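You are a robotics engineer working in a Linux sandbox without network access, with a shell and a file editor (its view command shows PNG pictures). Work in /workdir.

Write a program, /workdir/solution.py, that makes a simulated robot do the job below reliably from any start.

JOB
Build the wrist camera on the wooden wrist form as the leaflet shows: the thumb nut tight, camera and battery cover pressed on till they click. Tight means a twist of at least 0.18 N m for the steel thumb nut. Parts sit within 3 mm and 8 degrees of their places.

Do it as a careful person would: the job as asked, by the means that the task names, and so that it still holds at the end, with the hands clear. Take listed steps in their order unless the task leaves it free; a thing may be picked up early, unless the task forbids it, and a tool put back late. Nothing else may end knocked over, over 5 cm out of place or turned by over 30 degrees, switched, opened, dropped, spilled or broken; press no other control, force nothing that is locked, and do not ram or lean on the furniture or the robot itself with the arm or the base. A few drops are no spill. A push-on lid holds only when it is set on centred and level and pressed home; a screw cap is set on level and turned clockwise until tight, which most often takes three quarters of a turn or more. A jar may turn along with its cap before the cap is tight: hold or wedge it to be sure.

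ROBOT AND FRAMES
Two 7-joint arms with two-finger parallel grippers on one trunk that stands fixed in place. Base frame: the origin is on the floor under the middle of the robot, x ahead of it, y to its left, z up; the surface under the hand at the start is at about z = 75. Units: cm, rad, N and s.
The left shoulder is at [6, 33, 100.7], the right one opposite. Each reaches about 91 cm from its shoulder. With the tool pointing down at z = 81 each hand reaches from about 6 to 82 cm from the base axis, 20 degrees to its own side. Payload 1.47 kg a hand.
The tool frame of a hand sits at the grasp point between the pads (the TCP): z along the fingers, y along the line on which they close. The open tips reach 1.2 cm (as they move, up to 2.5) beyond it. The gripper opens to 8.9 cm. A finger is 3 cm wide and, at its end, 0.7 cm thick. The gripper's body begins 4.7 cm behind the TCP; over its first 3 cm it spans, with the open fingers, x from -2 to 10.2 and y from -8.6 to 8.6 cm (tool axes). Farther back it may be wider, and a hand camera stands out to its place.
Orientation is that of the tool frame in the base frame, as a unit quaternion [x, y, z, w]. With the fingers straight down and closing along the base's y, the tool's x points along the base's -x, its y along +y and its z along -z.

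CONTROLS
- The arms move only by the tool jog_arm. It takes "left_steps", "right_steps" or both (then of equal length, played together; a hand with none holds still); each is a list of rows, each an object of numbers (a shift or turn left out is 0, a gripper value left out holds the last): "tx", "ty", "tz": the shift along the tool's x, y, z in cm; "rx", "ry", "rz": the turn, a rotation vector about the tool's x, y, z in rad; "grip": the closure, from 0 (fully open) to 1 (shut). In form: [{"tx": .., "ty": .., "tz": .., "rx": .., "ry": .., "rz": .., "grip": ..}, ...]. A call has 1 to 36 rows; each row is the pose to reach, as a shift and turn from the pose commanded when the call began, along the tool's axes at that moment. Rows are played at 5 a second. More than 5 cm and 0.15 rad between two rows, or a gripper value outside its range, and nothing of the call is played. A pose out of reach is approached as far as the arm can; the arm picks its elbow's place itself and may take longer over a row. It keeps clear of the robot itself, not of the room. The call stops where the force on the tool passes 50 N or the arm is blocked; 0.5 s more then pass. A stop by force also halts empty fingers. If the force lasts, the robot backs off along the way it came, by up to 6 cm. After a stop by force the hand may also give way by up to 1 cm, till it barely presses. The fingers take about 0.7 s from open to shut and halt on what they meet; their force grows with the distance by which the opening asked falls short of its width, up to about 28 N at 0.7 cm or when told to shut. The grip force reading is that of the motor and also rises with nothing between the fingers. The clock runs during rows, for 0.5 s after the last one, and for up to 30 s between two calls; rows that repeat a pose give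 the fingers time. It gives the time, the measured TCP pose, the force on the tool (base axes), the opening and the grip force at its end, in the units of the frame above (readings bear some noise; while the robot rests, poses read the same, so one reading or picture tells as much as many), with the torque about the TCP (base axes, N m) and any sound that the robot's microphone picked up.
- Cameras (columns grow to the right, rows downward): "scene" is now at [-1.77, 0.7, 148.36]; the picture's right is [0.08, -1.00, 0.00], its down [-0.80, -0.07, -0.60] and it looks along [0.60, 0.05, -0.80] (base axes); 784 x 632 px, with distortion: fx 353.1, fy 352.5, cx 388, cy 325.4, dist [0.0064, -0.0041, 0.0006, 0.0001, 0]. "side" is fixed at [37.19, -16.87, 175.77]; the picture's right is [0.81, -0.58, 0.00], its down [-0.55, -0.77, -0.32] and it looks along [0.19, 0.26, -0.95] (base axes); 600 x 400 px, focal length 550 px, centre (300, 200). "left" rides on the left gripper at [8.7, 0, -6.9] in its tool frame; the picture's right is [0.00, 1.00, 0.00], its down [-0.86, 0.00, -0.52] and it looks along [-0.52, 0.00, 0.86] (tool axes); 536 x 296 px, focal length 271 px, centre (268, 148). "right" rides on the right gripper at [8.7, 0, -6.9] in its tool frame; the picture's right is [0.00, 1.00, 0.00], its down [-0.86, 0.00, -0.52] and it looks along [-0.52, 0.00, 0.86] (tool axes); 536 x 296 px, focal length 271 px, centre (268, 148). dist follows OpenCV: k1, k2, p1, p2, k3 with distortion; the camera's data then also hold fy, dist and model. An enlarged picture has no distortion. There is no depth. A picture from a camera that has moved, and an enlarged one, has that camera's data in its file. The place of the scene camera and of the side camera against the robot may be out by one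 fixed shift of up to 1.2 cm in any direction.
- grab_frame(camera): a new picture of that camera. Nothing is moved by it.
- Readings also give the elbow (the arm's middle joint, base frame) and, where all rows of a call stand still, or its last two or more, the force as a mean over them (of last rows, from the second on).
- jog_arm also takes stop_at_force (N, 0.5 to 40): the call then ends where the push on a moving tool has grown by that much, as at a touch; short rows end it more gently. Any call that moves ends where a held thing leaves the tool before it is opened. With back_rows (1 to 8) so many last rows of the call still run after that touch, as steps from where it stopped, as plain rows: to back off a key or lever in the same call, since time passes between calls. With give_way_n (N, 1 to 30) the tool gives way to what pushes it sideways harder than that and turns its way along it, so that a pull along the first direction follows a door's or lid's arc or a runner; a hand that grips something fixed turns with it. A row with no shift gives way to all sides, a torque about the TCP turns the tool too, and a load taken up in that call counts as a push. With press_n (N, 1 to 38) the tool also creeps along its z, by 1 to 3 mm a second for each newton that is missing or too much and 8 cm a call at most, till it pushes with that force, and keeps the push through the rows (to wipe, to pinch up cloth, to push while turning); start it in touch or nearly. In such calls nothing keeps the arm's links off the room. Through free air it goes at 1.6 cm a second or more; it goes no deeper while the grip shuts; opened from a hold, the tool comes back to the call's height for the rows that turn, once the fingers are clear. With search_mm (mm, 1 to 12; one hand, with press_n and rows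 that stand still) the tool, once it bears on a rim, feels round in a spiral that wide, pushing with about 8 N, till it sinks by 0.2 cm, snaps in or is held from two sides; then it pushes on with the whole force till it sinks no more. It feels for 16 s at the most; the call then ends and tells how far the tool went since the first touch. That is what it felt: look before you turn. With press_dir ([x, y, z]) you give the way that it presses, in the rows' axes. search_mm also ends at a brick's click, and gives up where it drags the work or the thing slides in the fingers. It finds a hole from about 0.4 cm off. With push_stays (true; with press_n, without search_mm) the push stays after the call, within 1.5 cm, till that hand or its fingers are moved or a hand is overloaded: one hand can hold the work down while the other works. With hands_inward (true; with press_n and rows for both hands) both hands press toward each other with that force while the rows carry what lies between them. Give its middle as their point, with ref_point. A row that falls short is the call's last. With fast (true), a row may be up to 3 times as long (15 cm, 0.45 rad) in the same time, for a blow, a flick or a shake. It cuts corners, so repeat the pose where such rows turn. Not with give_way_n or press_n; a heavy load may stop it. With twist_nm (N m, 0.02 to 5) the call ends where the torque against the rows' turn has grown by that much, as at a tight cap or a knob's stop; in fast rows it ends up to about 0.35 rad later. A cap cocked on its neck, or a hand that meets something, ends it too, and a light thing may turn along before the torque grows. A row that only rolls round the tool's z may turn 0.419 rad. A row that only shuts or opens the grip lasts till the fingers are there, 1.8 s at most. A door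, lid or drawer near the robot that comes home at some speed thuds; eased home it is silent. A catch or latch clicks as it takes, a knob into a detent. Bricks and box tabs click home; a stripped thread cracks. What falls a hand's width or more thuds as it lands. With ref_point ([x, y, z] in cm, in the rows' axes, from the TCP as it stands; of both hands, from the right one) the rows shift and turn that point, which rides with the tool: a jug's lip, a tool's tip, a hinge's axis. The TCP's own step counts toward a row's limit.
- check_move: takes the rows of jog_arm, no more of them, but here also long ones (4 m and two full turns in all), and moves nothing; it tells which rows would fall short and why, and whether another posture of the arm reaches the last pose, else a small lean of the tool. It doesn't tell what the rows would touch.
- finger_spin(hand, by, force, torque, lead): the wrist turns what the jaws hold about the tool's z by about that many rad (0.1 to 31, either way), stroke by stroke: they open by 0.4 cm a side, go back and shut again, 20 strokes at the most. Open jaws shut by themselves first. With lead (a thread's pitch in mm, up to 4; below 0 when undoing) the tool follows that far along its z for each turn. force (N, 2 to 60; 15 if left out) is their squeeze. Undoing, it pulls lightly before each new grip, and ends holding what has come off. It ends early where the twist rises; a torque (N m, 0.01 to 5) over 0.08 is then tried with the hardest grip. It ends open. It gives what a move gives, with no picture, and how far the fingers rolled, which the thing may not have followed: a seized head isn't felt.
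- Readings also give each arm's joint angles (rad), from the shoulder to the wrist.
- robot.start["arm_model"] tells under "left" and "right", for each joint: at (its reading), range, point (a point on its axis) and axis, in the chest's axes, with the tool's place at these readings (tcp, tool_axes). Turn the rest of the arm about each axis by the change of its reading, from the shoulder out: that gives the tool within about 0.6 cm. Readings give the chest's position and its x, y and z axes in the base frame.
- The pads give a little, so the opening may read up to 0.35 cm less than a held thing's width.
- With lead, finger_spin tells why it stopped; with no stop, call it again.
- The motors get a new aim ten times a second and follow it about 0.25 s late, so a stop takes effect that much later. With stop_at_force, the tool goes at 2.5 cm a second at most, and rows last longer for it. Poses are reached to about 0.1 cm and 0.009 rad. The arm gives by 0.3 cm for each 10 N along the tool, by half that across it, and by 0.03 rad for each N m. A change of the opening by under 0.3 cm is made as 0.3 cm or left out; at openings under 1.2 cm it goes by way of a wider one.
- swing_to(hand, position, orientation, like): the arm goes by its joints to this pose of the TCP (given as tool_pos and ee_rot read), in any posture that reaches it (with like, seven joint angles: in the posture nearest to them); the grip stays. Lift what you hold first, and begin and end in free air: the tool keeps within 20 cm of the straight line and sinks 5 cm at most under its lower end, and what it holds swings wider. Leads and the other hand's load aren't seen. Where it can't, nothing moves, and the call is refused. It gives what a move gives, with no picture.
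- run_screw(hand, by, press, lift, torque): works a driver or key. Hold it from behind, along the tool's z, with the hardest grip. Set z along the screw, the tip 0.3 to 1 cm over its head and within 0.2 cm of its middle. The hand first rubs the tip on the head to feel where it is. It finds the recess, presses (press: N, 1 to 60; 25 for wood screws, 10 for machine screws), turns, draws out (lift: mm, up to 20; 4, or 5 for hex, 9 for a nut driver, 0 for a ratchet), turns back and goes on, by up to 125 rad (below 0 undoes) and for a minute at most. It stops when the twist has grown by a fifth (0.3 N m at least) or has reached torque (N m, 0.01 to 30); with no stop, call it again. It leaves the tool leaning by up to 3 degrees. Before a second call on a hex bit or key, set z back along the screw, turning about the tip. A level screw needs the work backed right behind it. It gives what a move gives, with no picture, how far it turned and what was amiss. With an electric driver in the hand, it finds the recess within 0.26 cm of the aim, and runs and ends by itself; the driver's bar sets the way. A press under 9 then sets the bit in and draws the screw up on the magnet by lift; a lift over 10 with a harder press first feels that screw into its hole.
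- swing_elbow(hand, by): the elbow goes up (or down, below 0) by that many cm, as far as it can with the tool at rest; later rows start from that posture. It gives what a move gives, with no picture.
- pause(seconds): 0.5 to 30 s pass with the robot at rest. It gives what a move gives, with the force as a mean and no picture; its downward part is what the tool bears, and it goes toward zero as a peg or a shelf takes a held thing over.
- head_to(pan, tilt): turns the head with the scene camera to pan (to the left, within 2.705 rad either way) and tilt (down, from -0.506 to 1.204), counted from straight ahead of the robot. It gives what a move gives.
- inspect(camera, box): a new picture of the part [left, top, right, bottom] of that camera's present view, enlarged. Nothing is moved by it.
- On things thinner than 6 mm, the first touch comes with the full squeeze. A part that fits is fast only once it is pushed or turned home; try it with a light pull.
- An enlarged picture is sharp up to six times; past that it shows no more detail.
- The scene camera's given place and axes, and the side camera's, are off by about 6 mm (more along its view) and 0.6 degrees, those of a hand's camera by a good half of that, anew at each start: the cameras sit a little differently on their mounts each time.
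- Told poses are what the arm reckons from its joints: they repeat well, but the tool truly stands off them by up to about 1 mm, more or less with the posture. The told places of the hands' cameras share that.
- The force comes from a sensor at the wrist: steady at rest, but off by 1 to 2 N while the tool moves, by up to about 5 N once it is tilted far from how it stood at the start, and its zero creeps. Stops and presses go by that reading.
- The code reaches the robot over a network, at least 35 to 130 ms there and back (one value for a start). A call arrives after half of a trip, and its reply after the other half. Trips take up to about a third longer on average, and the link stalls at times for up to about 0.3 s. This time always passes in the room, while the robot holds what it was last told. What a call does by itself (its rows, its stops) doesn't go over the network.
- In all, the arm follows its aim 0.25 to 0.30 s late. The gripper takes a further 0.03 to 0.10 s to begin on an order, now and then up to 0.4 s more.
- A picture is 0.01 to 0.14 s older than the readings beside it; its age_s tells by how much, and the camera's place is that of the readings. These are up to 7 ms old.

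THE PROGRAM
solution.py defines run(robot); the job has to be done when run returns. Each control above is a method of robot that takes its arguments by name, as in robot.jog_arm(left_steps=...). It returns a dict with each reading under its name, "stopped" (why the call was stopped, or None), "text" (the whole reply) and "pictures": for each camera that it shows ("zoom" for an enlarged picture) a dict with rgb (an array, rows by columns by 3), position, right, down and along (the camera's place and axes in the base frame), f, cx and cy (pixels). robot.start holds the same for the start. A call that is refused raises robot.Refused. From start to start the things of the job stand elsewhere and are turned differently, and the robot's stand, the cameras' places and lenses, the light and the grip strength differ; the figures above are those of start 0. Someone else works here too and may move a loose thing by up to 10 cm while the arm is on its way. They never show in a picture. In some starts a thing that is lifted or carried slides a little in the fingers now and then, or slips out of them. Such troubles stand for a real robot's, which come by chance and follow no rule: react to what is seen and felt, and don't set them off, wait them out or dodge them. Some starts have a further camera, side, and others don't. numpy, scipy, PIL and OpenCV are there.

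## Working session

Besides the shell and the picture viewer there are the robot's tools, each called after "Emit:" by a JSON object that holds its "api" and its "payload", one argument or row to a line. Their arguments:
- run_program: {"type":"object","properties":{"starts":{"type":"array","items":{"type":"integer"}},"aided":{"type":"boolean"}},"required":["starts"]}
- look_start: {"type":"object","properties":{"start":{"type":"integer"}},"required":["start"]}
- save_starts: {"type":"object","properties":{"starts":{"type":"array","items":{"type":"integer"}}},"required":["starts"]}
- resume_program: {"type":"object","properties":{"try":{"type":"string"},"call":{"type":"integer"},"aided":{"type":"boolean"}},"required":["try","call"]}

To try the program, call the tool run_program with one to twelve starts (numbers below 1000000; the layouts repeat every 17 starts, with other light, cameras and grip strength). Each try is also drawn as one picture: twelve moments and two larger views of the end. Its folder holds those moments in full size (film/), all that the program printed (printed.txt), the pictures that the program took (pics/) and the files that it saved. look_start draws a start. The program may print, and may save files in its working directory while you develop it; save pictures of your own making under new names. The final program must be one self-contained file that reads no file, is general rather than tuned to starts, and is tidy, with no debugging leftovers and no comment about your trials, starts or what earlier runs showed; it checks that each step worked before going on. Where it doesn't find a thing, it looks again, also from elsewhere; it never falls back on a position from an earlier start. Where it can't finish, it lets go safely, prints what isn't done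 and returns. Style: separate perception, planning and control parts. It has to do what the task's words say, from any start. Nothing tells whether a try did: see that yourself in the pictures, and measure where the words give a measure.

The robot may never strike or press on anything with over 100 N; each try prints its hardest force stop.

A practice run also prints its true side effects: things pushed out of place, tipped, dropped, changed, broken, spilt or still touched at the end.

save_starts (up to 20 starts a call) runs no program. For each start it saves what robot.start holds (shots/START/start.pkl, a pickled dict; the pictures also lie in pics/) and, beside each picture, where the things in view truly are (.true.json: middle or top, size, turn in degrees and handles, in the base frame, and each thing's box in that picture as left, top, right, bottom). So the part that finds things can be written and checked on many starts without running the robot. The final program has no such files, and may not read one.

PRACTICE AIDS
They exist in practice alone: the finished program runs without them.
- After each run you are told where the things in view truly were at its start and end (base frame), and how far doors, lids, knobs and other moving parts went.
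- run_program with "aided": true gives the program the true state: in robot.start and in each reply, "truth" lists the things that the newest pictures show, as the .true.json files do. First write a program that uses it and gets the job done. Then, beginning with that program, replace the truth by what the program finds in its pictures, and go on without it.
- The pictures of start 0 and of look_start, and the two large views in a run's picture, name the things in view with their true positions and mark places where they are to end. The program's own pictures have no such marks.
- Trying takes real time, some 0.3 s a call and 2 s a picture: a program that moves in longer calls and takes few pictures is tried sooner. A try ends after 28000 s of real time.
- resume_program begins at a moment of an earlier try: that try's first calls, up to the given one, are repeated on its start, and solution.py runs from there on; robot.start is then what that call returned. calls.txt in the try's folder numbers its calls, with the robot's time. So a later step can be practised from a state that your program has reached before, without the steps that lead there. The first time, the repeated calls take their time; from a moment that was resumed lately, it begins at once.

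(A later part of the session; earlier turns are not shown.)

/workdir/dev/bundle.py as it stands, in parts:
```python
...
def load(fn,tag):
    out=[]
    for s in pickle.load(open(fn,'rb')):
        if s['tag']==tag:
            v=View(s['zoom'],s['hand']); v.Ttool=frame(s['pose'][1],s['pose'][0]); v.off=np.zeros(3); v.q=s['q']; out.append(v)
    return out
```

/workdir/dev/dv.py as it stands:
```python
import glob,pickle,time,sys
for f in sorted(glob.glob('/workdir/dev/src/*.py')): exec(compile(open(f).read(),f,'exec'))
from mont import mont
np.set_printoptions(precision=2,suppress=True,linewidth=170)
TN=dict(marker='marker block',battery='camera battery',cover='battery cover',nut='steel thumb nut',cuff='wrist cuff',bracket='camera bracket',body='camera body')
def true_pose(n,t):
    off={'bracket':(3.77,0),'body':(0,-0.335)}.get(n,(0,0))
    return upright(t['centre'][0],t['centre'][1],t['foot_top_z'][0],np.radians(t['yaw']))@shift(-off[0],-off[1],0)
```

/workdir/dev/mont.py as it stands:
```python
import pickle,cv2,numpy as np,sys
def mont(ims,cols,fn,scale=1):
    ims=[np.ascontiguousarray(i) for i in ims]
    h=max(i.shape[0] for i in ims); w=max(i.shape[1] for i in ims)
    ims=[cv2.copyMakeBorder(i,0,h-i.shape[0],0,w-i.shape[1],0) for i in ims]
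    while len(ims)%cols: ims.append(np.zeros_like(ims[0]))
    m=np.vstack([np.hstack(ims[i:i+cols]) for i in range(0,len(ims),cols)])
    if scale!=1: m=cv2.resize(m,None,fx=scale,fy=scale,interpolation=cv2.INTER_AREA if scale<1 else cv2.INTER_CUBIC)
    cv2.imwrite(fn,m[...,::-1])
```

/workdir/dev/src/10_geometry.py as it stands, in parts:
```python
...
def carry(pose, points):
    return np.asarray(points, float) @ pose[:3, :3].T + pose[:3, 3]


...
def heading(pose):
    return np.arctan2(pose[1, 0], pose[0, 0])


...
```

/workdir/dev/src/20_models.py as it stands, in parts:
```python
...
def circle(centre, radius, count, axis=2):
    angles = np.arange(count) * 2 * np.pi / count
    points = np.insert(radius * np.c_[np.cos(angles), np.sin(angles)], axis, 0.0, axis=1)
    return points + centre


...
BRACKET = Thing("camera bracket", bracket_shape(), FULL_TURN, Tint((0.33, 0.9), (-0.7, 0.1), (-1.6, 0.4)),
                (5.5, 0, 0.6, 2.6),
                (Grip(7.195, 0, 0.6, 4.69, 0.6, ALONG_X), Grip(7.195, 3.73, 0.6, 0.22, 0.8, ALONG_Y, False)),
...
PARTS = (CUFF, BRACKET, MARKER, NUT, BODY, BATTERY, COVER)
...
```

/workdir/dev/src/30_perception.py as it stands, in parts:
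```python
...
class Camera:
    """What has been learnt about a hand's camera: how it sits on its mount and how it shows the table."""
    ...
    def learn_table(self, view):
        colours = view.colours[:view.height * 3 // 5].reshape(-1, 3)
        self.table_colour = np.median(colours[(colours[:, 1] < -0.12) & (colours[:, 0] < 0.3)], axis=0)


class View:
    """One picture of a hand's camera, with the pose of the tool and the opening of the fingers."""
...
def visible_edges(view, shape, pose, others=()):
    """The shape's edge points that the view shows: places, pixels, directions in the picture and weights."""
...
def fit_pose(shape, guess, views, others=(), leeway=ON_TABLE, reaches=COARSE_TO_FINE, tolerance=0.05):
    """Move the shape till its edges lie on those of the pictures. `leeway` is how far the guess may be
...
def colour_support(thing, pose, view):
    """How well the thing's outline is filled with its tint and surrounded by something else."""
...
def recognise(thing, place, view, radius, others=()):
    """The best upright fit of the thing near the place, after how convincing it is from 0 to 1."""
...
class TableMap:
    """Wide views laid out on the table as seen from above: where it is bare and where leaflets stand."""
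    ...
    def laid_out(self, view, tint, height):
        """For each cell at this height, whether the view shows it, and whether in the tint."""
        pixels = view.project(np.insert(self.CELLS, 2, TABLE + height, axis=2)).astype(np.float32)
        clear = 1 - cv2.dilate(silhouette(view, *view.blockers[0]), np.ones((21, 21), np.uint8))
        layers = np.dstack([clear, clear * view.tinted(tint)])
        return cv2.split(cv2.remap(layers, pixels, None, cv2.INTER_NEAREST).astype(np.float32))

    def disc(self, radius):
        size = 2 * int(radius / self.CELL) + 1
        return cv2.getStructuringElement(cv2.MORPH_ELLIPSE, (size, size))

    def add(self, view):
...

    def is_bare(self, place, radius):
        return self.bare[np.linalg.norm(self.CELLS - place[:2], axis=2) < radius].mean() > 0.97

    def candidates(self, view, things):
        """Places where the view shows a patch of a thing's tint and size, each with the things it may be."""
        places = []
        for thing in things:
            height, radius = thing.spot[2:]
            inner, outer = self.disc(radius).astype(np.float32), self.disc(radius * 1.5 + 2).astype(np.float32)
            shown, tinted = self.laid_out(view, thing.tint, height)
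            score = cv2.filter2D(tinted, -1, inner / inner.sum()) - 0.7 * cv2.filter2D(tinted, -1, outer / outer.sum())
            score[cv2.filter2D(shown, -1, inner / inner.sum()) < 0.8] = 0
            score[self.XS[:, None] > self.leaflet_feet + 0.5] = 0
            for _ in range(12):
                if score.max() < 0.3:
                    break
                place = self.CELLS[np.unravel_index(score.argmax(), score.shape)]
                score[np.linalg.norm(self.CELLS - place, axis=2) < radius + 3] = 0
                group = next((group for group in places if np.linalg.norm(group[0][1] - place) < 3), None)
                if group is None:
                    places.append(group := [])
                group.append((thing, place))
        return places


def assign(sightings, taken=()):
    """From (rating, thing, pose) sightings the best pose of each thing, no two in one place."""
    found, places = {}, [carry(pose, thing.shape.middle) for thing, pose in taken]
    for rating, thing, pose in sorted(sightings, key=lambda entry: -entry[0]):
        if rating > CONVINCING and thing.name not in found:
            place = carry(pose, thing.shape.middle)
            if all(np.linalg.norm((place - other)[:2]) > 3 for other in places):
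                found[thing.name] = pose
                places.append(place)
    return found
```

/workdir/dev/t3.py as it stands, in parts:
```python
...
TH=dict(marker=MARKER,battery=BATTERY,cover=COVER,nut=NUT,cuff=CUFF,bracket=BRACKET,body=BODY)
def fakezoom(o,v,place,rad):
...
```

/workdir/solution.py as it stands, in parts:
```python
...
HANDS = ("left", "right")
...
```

View /workdir/start0/pics/000_scene.png

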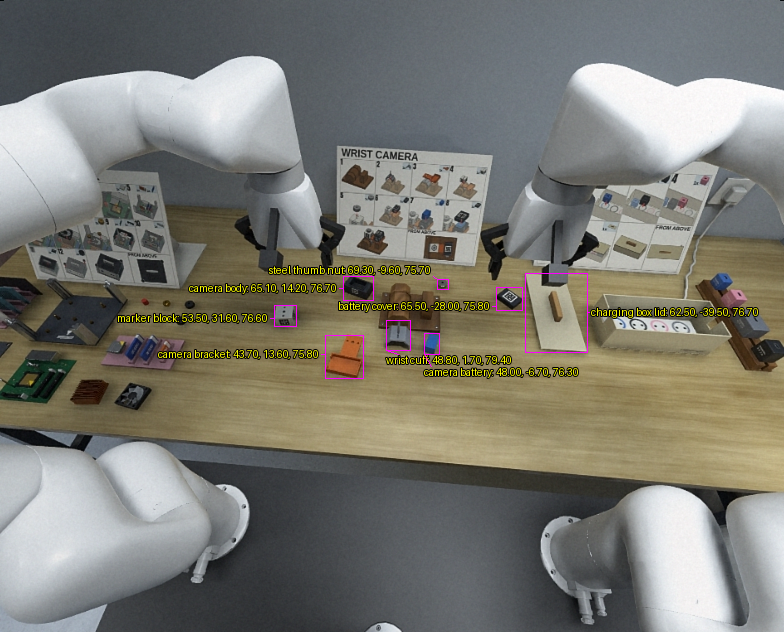

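```bash
cd /workdir; ls runs pics; cat solution.py; ls runs/009_start17 runs/009_start17/pics | head -30; python3 - <<'E'
import pickle
s=pickle.load(open('shots/0/start.pkl','rb'))
print(s.keys())
print(s['text'][:3000])
print(s['arm_model']['left'])
E
```

```text
pics:
m1.png
m2.png
m3.png
m4.png

runs:
002_start0
003_start0
004_start0
005_start0
006_start0
007_start0
008_start17
008_start18
008_start19
008_start20
008_start21
008_start22
008_start23
008_start24
008_start25
009_start26
009_start27
009_start28
009_start29
009_start30
009_start31
009_start32
009_start33
"""Build the wrist camera on the wooden wrist form.

Parts of this file: geometry, shapes of the things, perception, planning, control, the job.
Lengths are in cm and angles in rad; a pose is a 4x4 matrix in the base frame unless named otherwise.
"""
from dataclasses import dataclass
from itertools import product

import cv2
import numpy as np
from scipy.spatial import ConvexHull
from scipy.spatial.transform import Rotation

# ======================================================================================
# Geometry
# ======================================================================================

TABLE = 75.0
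HANDS = ("left", "right")
UP = np.array([0.0, 0.0, 1.0])


def frame(rotation=None, position=(0, 0, 0)):
    pose = np.eye(4)
    if rotation is not None:
        pose[:3, :3] = rotation
    pose[:3, 3] = position
    return pose


def shift(x=0.0, y=0.0, z=0.0):
    return frame(None, (x, y, z))


def twist(vector):
    """The pose with this shift and rotation vector."""
    return frame(Rotation.from_rotvec(vector[3:]).as_matrix(), vector[:3])


def untwist(pose):
    return np.r_[pose[:3, 3], Rotation.from_matrix(pose[:3, :3]).as_rotvec()]


def upright(x, y, z, yaw):
    return twist([x, y, z, 0, 0, yaw])


def downward(x, y, z, yaw):
    """A tool pose with the fingers straight down; at yaw 0 its camera looks away from the robot."""
    return upright(x, y, z, yaw) @ frame(np.diag([-1.0, 1.0, -1.0]))


def inverse(pose):
    return frame(pose[:3, :3].T, -pose[:3, :3].T @ pose[:3, 3])


def carry(pose, points):
    return np.asarray(points, float) @ pose[:3, :3].T + pose[:3, 3]


def turned_about(pose, point, rotation_vector):
    """The pose, turned about an axis of the base frame through the point."""
    return shift(*point) @ twist(np.r_[0, 0, 0, rotation_vector]) @ shift(*-np.asarray(point)) @ pose


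def heading(pose):
    return np.arctan2(pose[1, 0], pose[0, 0])


def tool_heading(pose):
    return np.arctan2(-pose[0, 1], pose[1, 1])


def tilt(pose):
    return np.arccos(min(1.0, abs(pose[2, 2])))


def wrap(angle, period=2 * np.pi):
    return (angle + period / 2) % period - period / 2


def unit(vectors):
    return vectors / np.maximum(np.linalg.norm(vectors, axis=-1, keepdims=True), 1e-12)


def nearest_rotation(matrix):
    u, _, vt = np.linalg.svd(matrix)
    return u @ vt


class Kinematics:
    """One arm's joints, from the robot's own arm model."""

    def __init__(self, start, hand):
        model = start["arm_model"][hand]
        chest = frame(nearest_rotation(np.array(start["chest axes"]).T), start["chest position"])
        self.at = np.array(model["at"])
        self.limits = np.array(model["range"])
        self.points = carry(chest, model["point"])
        self.axes = unit(np.array(model["axis"]) @ chest[:3, :3].T)
        self.tool = chest @ frame(nearest_rotation(np.array(model["tool_axes"]).T), model["tcp"])
        self.shoulder = self.points[0]
        self.sense = np.sign(self.axes[0, 2])

    def forward(self, joints):
        """The tool's pose and the Jacobian of its shift and turn."""
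        pose, points, axes = np.eye(4), [], []
        turns = Rotation.from_rotvec(self.axes * (joints - self.at)[:, None]).as_matrix()
        for point, axis, turn in zip(self.points, self.axes, turns):
            points.append(carry(pose, point))
            axes.append(pose[:3, :3] @ axis)
            pose = pose @ frame(turn, point - turn @ point)
        pose = pose @ self.tool
        return pose, np.c_[np.cross(axes, pose[:3, 3] - points), axes].T

    def posture(self, pose):
        """Joint angles with the elbow up that reach the pose, or None."""
        away = pose[:3, 3] - self.shoulder
        bearing = np.arctan2(away[1], away[0])
        roll = wrap(np.pi + self.sense * (bearing - tool_heading(pose)))
        joints = np.array([self.sense * bearing, 0.4, 0.0, 1.6, 0.0, 1.1, roll])
        free = [0, 1, 3, 4, 5, 6]
        scale = np.array([1, 1, 1, 30, 30, 30])
        for _ in range(30):
            reached, jacobian = self.forward(joints)
            turn = Rotation.from_matrix(pose[:3, :3] @ reached[:3, :3].T).as_rotvec()
            error = np.r_[pose[:3, 3] - reached[:3, 3], turn] * scale
            if np.linalg.norm(error) < 0.02:
                joints[6] = wrap(joints[6])
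                return joints
            rows = jacobian[:, free] * scale[:, None]
            step = np.linalg.solve(rows.T @ rows + 0.3 * np.eye(6), rows.T @ error)
            joints[free] += step * min(1.0, 0.5 / np.abs(step).max())
        return None
import numpy as np, pickle, time
from scipy.spatial.transform import Rotation as Rot
def down(yaw):
    return Rot.from_euler('z',yaw).as_matrix()@np.diag([-1.,1,-1])
class X:
    def __init__(s,robot):
        s.r=robot; s.last=robot.start; s.shots=[]
    def pose(s,h):
        return np.array(s.last[h+'_tool_pos']),Rot.from_quat(s.last[h+'_ee_rot']).as_matrix()
    def jog(s,h,rows,**k):
        s.last=s.r.jog_arm(**{h+'_steps':rows},**k); return s.last
    def move(s,h,p,R=None,grip=None,step=4.0,**k):
        p0,R0=s.pose(h)
        if R is None: R=R0
        d=R0.T@(np.array(p)-p0); w=Rot.from_matrix(R0.T@R).as_rotvec()
        n=int(max(1,np.ceil(np.linalg.norm(d)/step),np.ceil(np.linalg.norm(w)/0.14)))
        rows=[]
        for i in range(1,n+1):
            r=dict(zip(['tx','ty','tz','rx','ry','rz'],map(float,np.r_[d,w]*i/n)))
            if grip is not None: r['grip']=grip
            rows.append(r)
        return s.jog(h,rows,**k)
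    def swing(s,h,p,R,**k):
        s.last=s.r.swing_to(hand=h,position=list(map(float,p)),orientation=list(map(float,Rot.from_matrix(R).as_quat())),**k); return s.last
    def zoom(s,h,pt,rad,tag):
        f=s.r.grab_frame(camera=h)['pictures'][h]
        d=np.array(pt)-f['position']; z=d@f['along']
        u=f['cx']+f['f']*(d@f['right'])/z; v=f['cy']+f['f']*(d@f['down'])/z
        r=f['f']*rad/z
        box=[int(max(0,u-r*1.81)),int(max(0,v-r)),int(min(536,u+r*1.81)),int(min(296,v+r))]
        zz=s.r.inspect(camera=h,box=box)['pictures']['zoom']
        s.shots.append(dict(tag=tag,hand=h,full=f,zoom=zz,box=box,pose=s.pose(h),q=s.last[h+'_joint angles']))
    def save(s):
        pickle.dump(s.shots,open('shots.pkl','wb'))
def run(robot):
    x=X(robot); out=[]; truth={}
    K={h:Kinematics(robot.start,h) for h in HANDS}
    for px,pz in ((33,108),(58,105)):
        for h,sg in (('left',1),('right',-1)):
            T=downward(px,17*sg,pz,0.0)
            r=x.swing(h,T[:3,3],T[:3,:3],like=[float(v) for v in K[h].posture(T)])
        for h in HANDS:
            r=robot.grab_frame(camera=h)
            for t in r['truth']: truth[t['name']]=t
            tiles=[robot.inspect(camera=h,box=[int(i*536/3),int(j*296/3),int((i+1)*536/3),int((j+1)*296/3)])['pictures']['zoom'] for j in range(3) for i in range(3)]
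            out.append(dict(hand=h,full=r['pictures'][h],tiles=tiles))
    pickle.dump((out,truth),open('survey.pkl','wb'))
dict_keys(['stopped', 'text', 't', 'left_tool_pos', 'left_ee_rot', 'left_force', 'left_ft_torque', 'left_width', 'left_finger_force', 'left_joint angles', 'left_elbow', 'right_tool_pos', 'right_ee_rot', 'right_force', 'right_ft_torque', 'right_width', 'right_finger_force', 'right_joint angles', 'right_elbow', 'chest position', 'chest axes', 'head pan, tilt', 'pictures', 'arm_model'])
t: 0.0
left_tool_pos: [42.14, 19.27, 107.59]
left_ee_rot: [-0.002, 1.0, 0.0, 0.0]
left_force: [0.0, 0.0, 0.0]
left_ft_torque: [0.0, 0.0, 0.0]
left_width: 8.88
left_finger_force: 0.1
left_joint angles: [0.667, -0.325, -0.253, 2.046, -0.08, 1.41, -2.7]
left_elbow: [3.32, 36.8, 130.1]
right_tool_pos: [42.31, -18.7, 108.14]
right_ee_rot: [-0.001, 1.0, 0.002, 0.0]
right_force: [0.0, 0.0, 0.0]
right_ft_torque: [0.0, 0.0, 0.0]
right_width: 8.88
right_finger_force: 0.0
right_joint angles: [1.435, -0.496, -0.822, 2.005, -0.354, 1.491, -2.436]
right_elbow: [8.4, -44.21, 128.22]
chest position: [0.02, 0.02, 100.71]
chest axes: [[1.0, 0.0004, 0.0], [-0.0004, 1.0, 0.0], [0.0, 0.0, 1.0]]
head pan, tilt: [0.084, 0.929]
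{'at': [0.66672, -0.32393, -0.2536, 2.04535, -0.08046, 1.41023, -2.69985], 'range': [[-3.05433, 3.05433], [-2.02458, 2.05949], [-3.05433, 3.05433], [-0.05236, 3.15905], [-3.05433, 3.05433], [-1.65806, 3.10669], [-3.05433, 3.05433]], 'point': [[6.0, 33.0, 0.0], [6.0, 33.0, 0.0], [-1.33, 38.77, 27.78], [3.27, 36.82, 29.39], [35.26, 22.51, 31.57], [35.26, 22.51, 31.57], [42.15, 19.27, 21.88]], 'axis': [[0.0, 0.0, -1.0], [0.6184, 0.7859, 0.0], [0.2502, -0.1969, -0.948], [0.4117, 0.9078, -0.0799], [-0.8938, 0.4193, 0.1591], [0.4246, 0.9054, -0.0005], [-0.0005, 0.0008, 1.0]], 'slides': [False, False, False, False, False, False, False], 'tcp': [42.16, 19.26, 6.9], 'tool_axes': [[-1.0, -0.0033, -0.0005], [-0.0032, 1.0, -0.0008], [0.0005, -0.0008, -1.0]]}ls: cannot access 'runs/009_start17': No such file or directory
ls: cannot access 'runs/009_start17/pics': No such file or directory
```

```bash
cd /workdir/dev; python3 - <<'E'
from dv import *
for s in range(17,34):
    out,tr=pickle.load(open(f'sv/{s}.pkl','rb'))
    if s==17:
        for k,v in tr.items(): print(k,v)
    o=f'{s%17:2d} '
    for n,k in TN.items():
        t=tr.get(k)
        o+=f"{n[:3]}({t['centre'][0]:.0f},{t['centre'][1]:.0f},{t['yaw']:.0f}) " if t else f'{n} none '
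    print(o)
E
cat /workdir/runs/009_start26/printed.txt | head -30; cat /workdir/runs/009_start26/calls.txt | head; ls /workdir/runs/009_start26
```

```text
wrist cuff {'name': 'wrist cuff', 'centre': [48.8, 1.7, 79.4], 'size': [6.0, 4.4, 8.8], 'yaw': -91.0, 'tilt': 0, 'foot_top_z': [75.0, 83.8]}
camera bracket {'name': 'camera bracket', 'centre': [43.7, 13.6, 75.8], 'size': [11.5, 7.7, 1.7], 'yaw': 172.0, 'tilt': 0, 'foot_top_z': [75.0, 76.7]}
marker block {'name': 'marker block', 'centre': [53.5, 31.6, 76.6], 'size': [4.4, 4.4, 3.2], 'yaw': 98.0, 'tilt': 0, 'foot_top_z': [75.0, 78.2]}
camera battery {'name': 'camera battery', 'centre': [48.0, -6.7, 76.3], 'size': [2.6, 4.2, 2.7], 'yaw': -105.0, 'tilt': 0, 'foot_top_z': [75.0, 77.7]}
steel thumb nut {'name': 'steel thumb nut', 'centre': [69.3, -9.6, 75.7], 'size': [2.8, 2.8, 1.5], 'yaw': -105.0, 'tilt': 0, 'foot_top_z': [75.0, 76.5]}
camera body {'name': 'camera body', 'centre': [65.1, 14.2, 76.7], 'size': [4.0, 7.7, 3.5], 'yaw': 159.0, 'tilt': 0, 'foot_top_z': [75.0, 78.5]}
battery cover {'name': 'battery cover', 'centre': [65.5, -28.0, 75.8], 'size': [4.0, 5.6, 1.6], 'yaw': 135.0, 'tilt': 0, 'foot_top_z': [75.0, 76.6]}
charging box lid {'name': 'charging box lid', 'centre': [62.5, -39.5, 76.7], 'size': [26.2, 11.2, 3.5], 'yaw': 0.0, 'tilt': 0, 'foot_top_z': [75.0, 78.5]}
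leaflet {'name': 'leaflet', 'centre': [88.0, 1.3, 88.3], 'size': [42.0, 19.3, 26.5], 'yaw': -92.0, 'tilt': 0, 'foot_top_z': [75.0, 101.5]}
 0 mar(54,32,98) bat(48,-7,-105) cov(66,-28,135) nut(69,-10,-105) cuf(49,2,-91) bra(44,14,172) bod(65,14,159) 
 1 mar(50,29,-104) bat(65,10,51) cov(51,-12,-140) nut(61,-15,74) cuf(40,15,-58) bra(67,31,-96) bod(40,-18,-122) 
 2 mar(70,37,-148) bat(48,20,-65) cov(64,-24,-44) nut(51,-11,-169) cuf(69,22,-29) bra(74,7,-81) bod(61,-8,-118) 
 3 mar(65,22,-171) bat(51,-15,160) cov(71,-25,-146) nut(55,-4,-117) cuf(72,6,-178) bra(78,23,39) bod(76,-12,-108) 
 4 mar(59,12,-50) bat(44,-29,-122) cov(44,-15,-81) nut(66,-32,-49) cuf(51,-0,-153) bra(69,14,-91) bod(63,1,138) 
 5 mar(74,35,129) bat(62,19,100) cov(60,-23,14) nut(48,3,28) cuf(59,27,-73) bra(49,15,-137) bod(50,-22,168) 
 6 mar(49,16,-179) bat(52,-29,-92) cov(57,-17,-58) nut(72,-32,101) cuf(72,-21,141) bra(43,5,-129) bod(48,-8,83) 
 7 mar(66,21,177) bat(59,-17,-141) cov(59,-24,122) nut(58,-1,-30) cuf(52,-1,-90) bra(55,13,160) bod(76,13,-1) 
 8 mar(52,38,101) bat(58,-9,37) cov(66,-20,3) nut(66,20,-48) cuf(52,10,-97) bra(66,32,-129) bod(74,-2,80) 
 9 mar(33,7,-33) bat(36,-25,24) cov(50,-13,-122) nut(73,-5,-61) cuf(45,0,-81) bra(67,20,142) bod(58,-25,-84) 
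10 mar(49,21,-50) bat(66,-25,-61) cov(64,-14,-149) nut(50,-25,-71) cuf(51,8,-102) bra(71,17,96) bod(47,-4,-139) 
11 mar(54,21,110) bat(72,-17,176) cov(51,-20,156) nut(47,-8,-57) cuf(64,9,-12) bra(69,22,78) bod(63,-15,136) 
12 mar(54,8,-50) bat(40,-4,50) cov(57,-34,-129) nut(73,-0,129) cuf(69,-18,-117) bra(63,11,-89) bod(44,-18,-34) 
13 mar(43,19,-109) bat(56,24,-51) cov(52,-16,123) nut(57,-4,76) cuf(68,11,160) bra(76,34,112) bod(44,-1,-179) 
14 mar(52,22,-92) bat(50,-10,4) cov(56,-18,-55) nut(70,-24,50) cuf(45,14,-145) bra(64,18,80) bod(71,-8,31) 
15 mar(61,16,161) bat(75,-25,-28) cov(60,-19,-171) nut(46,18,76) cuf(44,-5,-109) bra(65,27,-5) bod(69,-6,-166) 
16 mar(48,7,139) bat(41,-33,-28) cov(53,-23,-127) nut(73,-10,-158) cuf(74,-3,126) bra(62,23,178) bod(63,-22,21) 
1 1.1 s swing_to
2 3.0 s swing_to
3 3.1 s grab_frame
4 3.2 s inspect
5 3.3 s inspect
6 3.5 s inspect
7 3.6 s inspect
8 3.8 s inspect
9 3.9 s inspect
10 4.0 s inspect
calls.txt
film
film.png
printed.txt
solution.py
```

```bash
cd /workdir/dev; cat >> dv.py <<'E'
def overlay(view,items,others=()):
    im=view.rgb.copy()
    for k,(sh,T) in enumerate(items):
        if T is None: continue
        _,px,_,_=visible_edges(view,sh,T,others)
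        for u in px: cv2.circle(im,(int(round(u[0]*4)),int(round(u[1]*4))),3,[(0,255,0),(255,0,255),(0,255,255)][k%3],-1,shift=2)
    return im
E
cat > t4.py <<'E'
from t3 import *
ims=[]
for s in map(int,sys.argv[1:]):
    out,tr=pickle.load(open(f'sv/{s}.pkl','rb')); cams={h:Camera() for h in HANDS}
    V=[View(o['full'],cams[o['hand']],8.88) for o in out]
    M=TableMap()
    for v in V[:2]: v.camera.learn_table(v)
    o_=f'{s}: '
    for o,v in list(zip(out,V))[:2]:
        M.add(v); best=(0,None,None)
        for g in M.candidates(v,[FORM]):
            t0=time.time()
            z=fakezoom(o,v,g[0][1],13)
            a,T=recognise(FORM,g[0][1],z,4.5)
            if T is not None:
                f=fit_pose(FORM.shape,T,[z],reaches=(0.1,))
                o_+=f'[{a:.2f} s{f.support:.2f} c{colour_support(FORM,T,z):.2f} d{np.linalg.norm(carry(T,FORM.spot[:3])[:2]-g[0][1]):.1f} y{heading(T):.2f}] '
            if a>=best[0]: best=(a,T,z)
        o_+=' | '
        if best[2] is not None: ims.append(overlay(best[2],[(FORM.shape,best[1])]))
    print(o_,flush=True)
mont(ims[:12],3,'/workdir/pics/m1.png')
E
python3 t4.py $(seq 17 33)
```

```text
17: [0.66 s0.67 c0.91 d4.3 y0.01]  | [0.68 s0.69 c0.91 d3.9 y-0.00]  | 
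18: [0.78 s0.78 c0.96 d4.6 y0.00] [0.41 s0.41 c0.70 d4.9 y1.57]  | [0.75 s0.75 c0.97 d3.3 y0.00]  | 
19: [0.70 s0.70 c0.89 d2.9 y0.00] [0.68 s0.69 c0.89 d6.1 y0.00]  | [0.20 s0.20 c0.62 d5.8 y1.75]  | 
20: [0.29 s0.31 c0.50 d3.0 y3.13]  | [0.73 s0.74 c0.96 d4.0 y0.01] [0.70 s0.71 c0.96 d4.6 y0.00]  | 
21:  | [0.76 s0.76 c0.98 d3.8 y0.00] [0.77 s0.77 c0.97 d4.7 y0.00]  | 
22: [0.73 s0.74 c0.96 d4.1 y0.00] [0.26 s0.26 c0.56 d4.8 y-1.58]  | [0.39 s0.39 c0.72 d6.5 y-1.57]  | 
23: [0.53 s0.57 c0.88 d6.1 y0.00]  | [0.74 s0.74 c0.95 d3.3 y-0.00] [0.71 s0.71 c0.95 d5.2 y-0.00]  | 
24: [0.45 s0.47 c0.73 d5.5 y0.00] [0.22 s0.22 c0.52 d2.6 y-1.39]  | [0.74 s0.74 c0.97 d4.6 y0.00] [0.34 s0.39 c0.97 d4.8 y0.02]  | 
25: [0.75 s0.75 c0.95 d3.2 y-0.00] [0.22 s0.32 c0.35 d2.5 y-3.09]  |  | 
26: [0.71 s0.75 c0.96 d5.0 y-0.01] [0.23 s0.23 c0.70 d5.1 y-1.66]  | [0.75 s0.75 c0.95 d3.4 y0.00]  | 
27: [0.65 s0.65 c0.91 d3.7 y0.00]  | [0.73 s0.74 c0.94 d3.1 y-0.00]  | 
28: [0.75 s0.76 c0.95 d4.8 y0.00] [0.22 s0.22 c0.70 d4.8 y-1.66]  | [0.70 s0.72 c0.95 d3.4 y0.00]  | 
29: [0.26 s0.27 c0.67 d5.5 y-3.04] [0.42 s0.43 c0.85 d5.7 y0.06]  | [0.69 s0.74 c0.96 d4.1 y0.00] [0.61 s0.70 c0.96 d4.4 y0.00]  | 
30: [0.69 s0.70 c0.98 d3.5 y-0.00] [0.36 s0.42 c0.97 d5.1 y0.01]  | [0.62 s0.67 c0.98 d4.9 y-0.00]  | 
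31: [0.59 s0.65 c0.94 d4.5 y0.01]  | [0.61 s0.67 c0.90 d2.9 y-0.00]  | 
32: [0.72 s0.75 c0.96 d4.7 y0.01]  | [0.76 s0.77 c0.97 d3.4 y-0.01]  | 
33: [0.19 s0.19 c0.49 d6.4 y1.38]  | [0.50 s0.53 c0.98 d3.7 y-0.00] [0.45 s0.45 c0.98 d5.0 y-0.01]  | 
```

View /workdir/pics/m1.png

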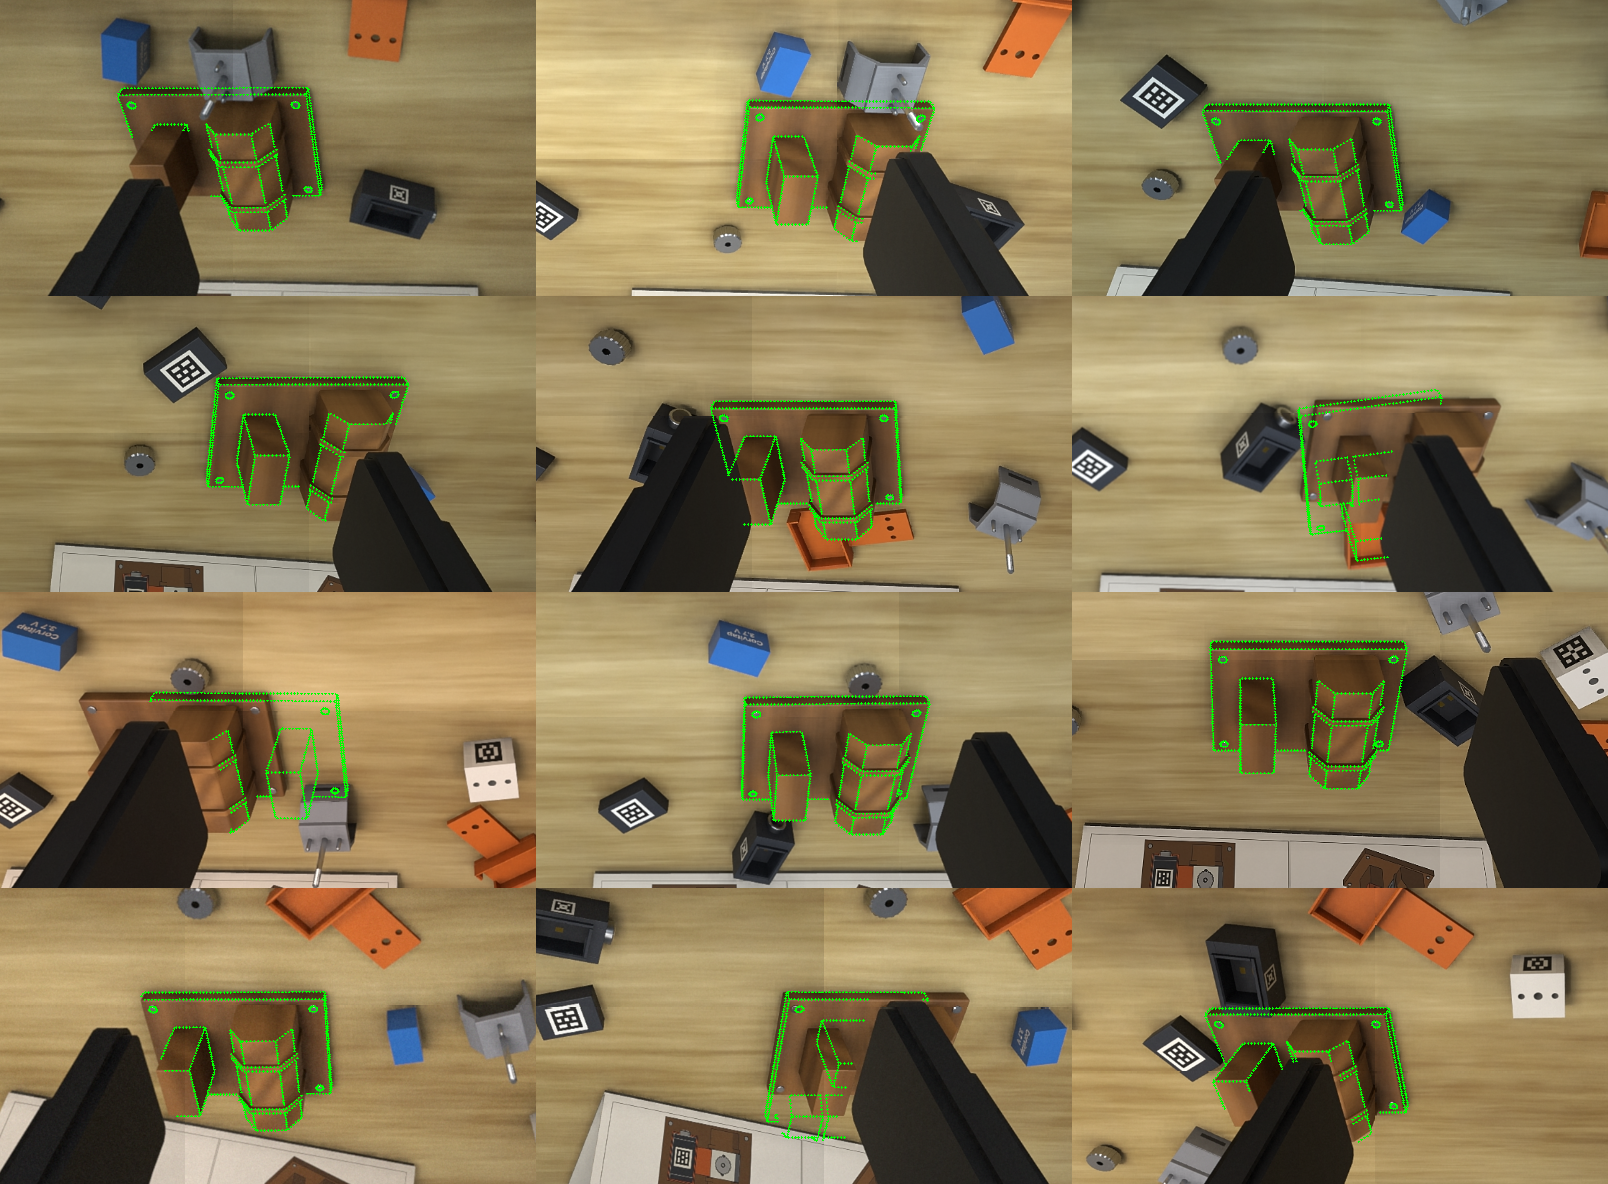

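```bash
cd /workdir/dev; python3 - <<'E'
import re
p='src/30_perception.py'; s=open(p).read()
a=s.index('    def candidates(self, view, things):'); b=s.index('def assign(')
s=s[:a]+'''    def candidates(self, view, things):
        """Places where the view shows a patch of a thing's tint and size, each with the things it may be."""
        places = []
        for thing in things:
            height, radius = thing.spot[2:]
            inner, outer = self.disc(radius).astype(np.float32), self.disc(radius * 1.5 + 2).astype(np.float32)
            shown, tinted = self.laid_out(view, thing.tint, height)
            tinted[self.XS[:, None] > self.leaflet_feet + 1.0 + height] = 0
            score = cv2.filter2D(tinted, -1, inner / inner.sum()) - 0.7 * cv2.filter2D(tinted, -1, outer / outer.sum())
            score[cv2.filter2D(shown, -1, inner / inner.sum()) < 0.8] = 0
            for _ in range(12):
                if score.max() < 0.3:
                    break
                place = peak = self.CELLS[np.unravel_index(score.argmax(), score.shape)]
                for _ in range(4):
                    place = self.CELLS[(tinted > 0) & self.within(place, 1.7 * radius)].mean(0)
                score[self.within(peak, radius + 1.5) | self.within(place, 1.7 * radius + 1.5)] = 0
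                group = next((group for group in places if np.linalg.norm(group[0][1] - place) < 2.5), None)
                if group is None:
                    places.append(group := [])
                group.append((thing, place))
        return places


'''+s[b:]
s=s.replace('''    def is_bare(self, place, radius):
        return self.bare[np.linalg.norm(self.CELLS - place[:2], axis=2) < radius].mean() > 0.97
''','''    def within(self, place, radius):
        return np.hypot(self.XS[:, None] - place[0], self.YS - place[1]) < radius

    def is_bare(self, place, radius):
        return self.bare[self.within(place, radius)].mean() > 0.97
''')
open(p,'w').write(s)
p='src/20_models.py'; s=open(p).read()
s=s.replace('(5.5, 0, 0.6, 2.6)','(4.9, 0, 0.6, 3.2)')
open(p,'w').write(s)
E
cat > t5.py <<'E'
from t3 import *
for s in map(int,sys.argv[1:]):
    out,tr=pickle.load(open(f'sv/{s}.pkl','rb')); cams={h:Camera() for h in HANDS}
    V=[View(o['full'],cams[o['hand']],8.88) for o in out]
    t0=time.time(); M=TableMap(); S=[]; nz=0
    for v in V[:2]: v.camera.learn_table(v)
    for v in V: M.add(v)
    o_=f'{s} '
    for n,th in TH.items():
        T=true_pose(n,tr[TN[n]]); sp=carry(T,th.spot[:3])[:2]; o_+=n[:3]+' '
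        for v in V:
            c=[p for g in M.candidates(v,[th]) for t,p in g]
            d=min([np.linalg.norm(p-sp) for p in c]+[99])
            o_+=(f'{d:.1f}' if d<5 else ' - ')+'/'
        o_+=' '
    print(o_,[len(M.candidates(v,PARTS)) for v in V])
E
python3 t5.py $(seq 17 33); python3 t4.py $(seq 17 33)
```

```text
17 mar 0.1/ - /0.3/ - / bat 0.6/0.5/ - / - / cov 0.6/0.5/ - /0.3/ nut  - /0.3/0.6/0.1/ cuf 0.8/0.9/ - / - / bra 0.2/0.5/ - / - / bod 1.2/ - /1.0/1.0/  [21, 25, 16, 20]
18 mar 0.5/2.6/1.7/ - / bat 0.7/ - /0.5/0.3/ cov 0.3/0.4/1.4/1.2/ nut  - /0.3/0.1/0.3/ cuf 0.2/0.8/ - / - / bra 1.1/0.9/1.1/ - / bod 1.1/1.0/ - / - /  [17, 18, 20, 18]
19 mar  - /2.1/0.6/ - / bat 0.6/0.4/ - / - / cov 1.1/0.3/ - /0.4/ nut 0.8/0.4/0.8/0.7/ cuf 1.1/3.0/0.9/2.2/ bra 2.1/ - /0.8/1.0/ bod  - /0.9/0.9/1.0/  [19, 22, 16, 18]
20 mar 1.1/1.8/1.0/ - / bat 0.7/0.3/2.3/0.5/ cov 1.4/0.9/2.3/0.5/ nut 0.8/1.1/0.8/0.3/ cuf 0.9/ - /1.9/1.1/ bra 1.2/ - /1.3/0.8/ bod  - /0.6/0.8/0.8/  [21, 22, 20, 17]
21 mar 1.5/ - /0.5/1.1/ bat  - /1.0/ - / - / cov 1.4/0.5/ - / - / nut 2.1/0.5/ - /0.3/ cuf 1.3/2.5/1.5/0.8/ bra 0.9/ - /0.5/0.5/ bod 1.5/2.7/1.0/0.4/  [19, 20, 17, 15]
22 mar 2.1/0.4/0.2/ - / bat 0.7/0.4/0.6/1.4/ cov 0.8/0.6/ - /0.3/ nut 0.4/0.4/ - / - / cuf 0.2/0.5/0.4/ - / bra 0.4/1.0/ - / - / bod 1.3/0.6/ - / - /  [20, 23, 17, 18]
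23 mar 1.0/0.5/ - / - / bat 1.0/1.0/ - /0.8/ cov 1.0/0.3/1.3/0.5/ nut 1.6/0.3/ - /0.5/ cuf  - /1.4/3.4/0.9/ bra 1.1/0.5/ - / - / bod 0.1/1.2/ - / - /  [19, 20, 19, 17]
24 mar 1.7/1.1/0.5/2.7/ bat 1.0/0.5/1.0/0.4/ cov 2.0/0.5/ - /0.3/ nut 1.4/0.8/1.0/0.2/ cuf 1.5/0.7/1.7/0.9/ bra 1.3/0.9/0.9/1.7/ bod 1.3/ - /1.2/1.0/  [26, 28, 18, 16]
25 mar 0.9/ - /0.6/ - / bat  - /0.7/0.8/0.2/ cov 1.8/1.1/0.7/0.2/ nut 0.7/ - /0.3/1.3/ cuf 0.2/1.6/0.3/2.2/ bra 1.4/2.2/1.0/ - / bod 1.2/1.2/0.9/0.9/  [23, 18, 19, 18]
26 mar 0.7/0.6/ - / - / bat  - /0.3/ - / - / cov 0.4/0.4/2.3/ - / nut  - /0.5/0.3/0.3/ cuf 0.9/0.6/ - / - / bra 0.1/2.1/0.3/2.5/ bod 0.9/1.1/ - /0.6/  [20, 17, 20, 21]
27 mar 0.6/0.7/ - / - / bat 0.2/0.8/ - /0.7/ cov  - /0.6/0.3/0.4/ nut 0.5/0.3/ - / - / cuf 0.2/1.7/1.2/1.6/ bra 1.1/ - /0.7/1.3/ bod 0.6/1.0/ - / - /  [20, 20, 16, 20]
28 mar 0.8/0.9/0.2/ - / bat  - /0.4/0.5/0.4/ cov 0.5/0.2/ - /1.3/ nut 0.4/0.3/ - / - / cuf 2.7/ - /1.0/0.4/ bra 1.1/2.2/1.0/3.3/ bod 2.6/1.1/0.3/0.7/  [21, 17, 20, 19]
29 mar 1.4/1.2/0.7/0.5/ bat 1.9/0.2/ - / - / cov  - /1.2/ - /0.8/ nut 1.9/0.9/1.1/0.3/ cuf  - /0.8/1.3/0.2/ bra 1.0/ - /1.1/1.0/ bod 1.2/0.8/ - / - /  [20, 19, 25, 25]
30 mar 0.3/0.5/ - / - / bat 1.0/1.5/0.5/ - / cov 0.8/0.1/ - /0.9/ nut  - /0.3/0.6/0.3/ cuf 1.6/ - /0.3/0.8/ bra 2.2/2.5/0.7/ - / bod 1.3/1.2/ - / - /  [19, 22, 17, 19]
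31 mar 0.3/1.2/0.8/ - / bat 0.4/0.4/1.5/0.8/ cov 1.1/1.0/2.8/0.2/ nut  - /1.1/1.2/0.5/ cuf 0.3/2.5/ - / - / bra 1.0/2.2/1.1/1.9/ bod  - /1.0/0.8/0.7/  [18, 24, 23, 23]
32 mar 1.1/1.3/0.2/0.8/ bat  - /0.8/1.5/0.7/ cov 0.8/1.0/2.2/0.6/ nut 0.3/0.5/ - / - / cuf 0.7/0.8/ - / - / bra 1.1/1.3/0.8/ - / bod  - /0.8/0.8/0.5/  [22, 20, 17, 19]
33 mar 0.3/0.3/ - / - / bat  - /0.5/ - / - / cov 0.7/0.1/ - /0.1/ nut  - / - /0.6/0.2/ cuf 3.1/1.7/1.9/0.6/ bra 0.7/1.1/0.5/ - / bod 0.7/0.8/ - /0.8/  [24, 19, 13, 16]
17: [0.44 s0.53 c0.92 d3.6 y-0.00]  | [0.68 s0.69 c0.91 d2.9 y-0.00]  | 
18: [0.77 s0.77 c0.96 d3.5 y0.00]  | [0.75 s0.75 c0.97 d2.8 y0.00]  | 
19: [0.69 s0.70 c0.89 d1.5 y0.00]  | [0.23 s0.23 c0.72 d4.7 y-3.05]  | 
20: [0.43 s0.43 c0.71 d5.7 y-1.57]  | [0.72 s0.73 c0.96 d0.9 y0.01]  | 
21:  | [0.77 s0.77 c0.98 d0.9 y0.00]  | 
22: [0.70 s0.72 c0.96 d1.9 y0.00]  | [0.50 s0.51 c0.73 d5.1 y-1.57]  | 
23: [0.49 s0.49 c0.87 d3.9 y0.00]  | [0.73 s0.73 c0.95 d0.5 y-0.00]  | 
24: [0.45 s0.47 c0.73 d3.9 y0.00]  | [0.74 s0.74 c0.97 d3.2 y0.00]  | 
25: [0.77 s0.78 c0.96 d0.8 y-0.00]  |  | 
26: [0.70 s0.74 c0.96 d3.5 y-0.01]  | [0.75 s0.76 c0.94 d2.7 y0.00]  | 
27: [0.64 s0.64 c0.91 d2.7 y0.00]  | [0.73 s0.73 c0.93 d2.7 y-0.00]  | 
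28: [0.75 s0.75 c0.95 d3.2 y0.00]  | [0.68 s0.72 c0.94 d2.8 y0.00]  | 
29: [0.77 s0.80 c0.90 d4.6 y0.01]  | [0.66 s0.73 c0.96 d1.2 y0.00]  | 
30: [0.68 s0.69 c0.98 d0.6 y-0.00]  | [0.64 s0.67 c0.98 d4.4 y-0.00]  | 
31: [0.58 s0.63 c0.94 d3.3 y0.01]  | [0.64 s0.69 c0.90 d2.5 y-0.00]  | 
32: [0.70 s0.74 c0.96 d3.3 y0.00]  | [0.77 s0.77 c0.97 d2.8 y-0.01]  | 
33: [0.38 s0.39 c0.52 d5.3 y1.57]  | [0.48 s0.50 c0.98 d0.6 y-0.00]  | 
```

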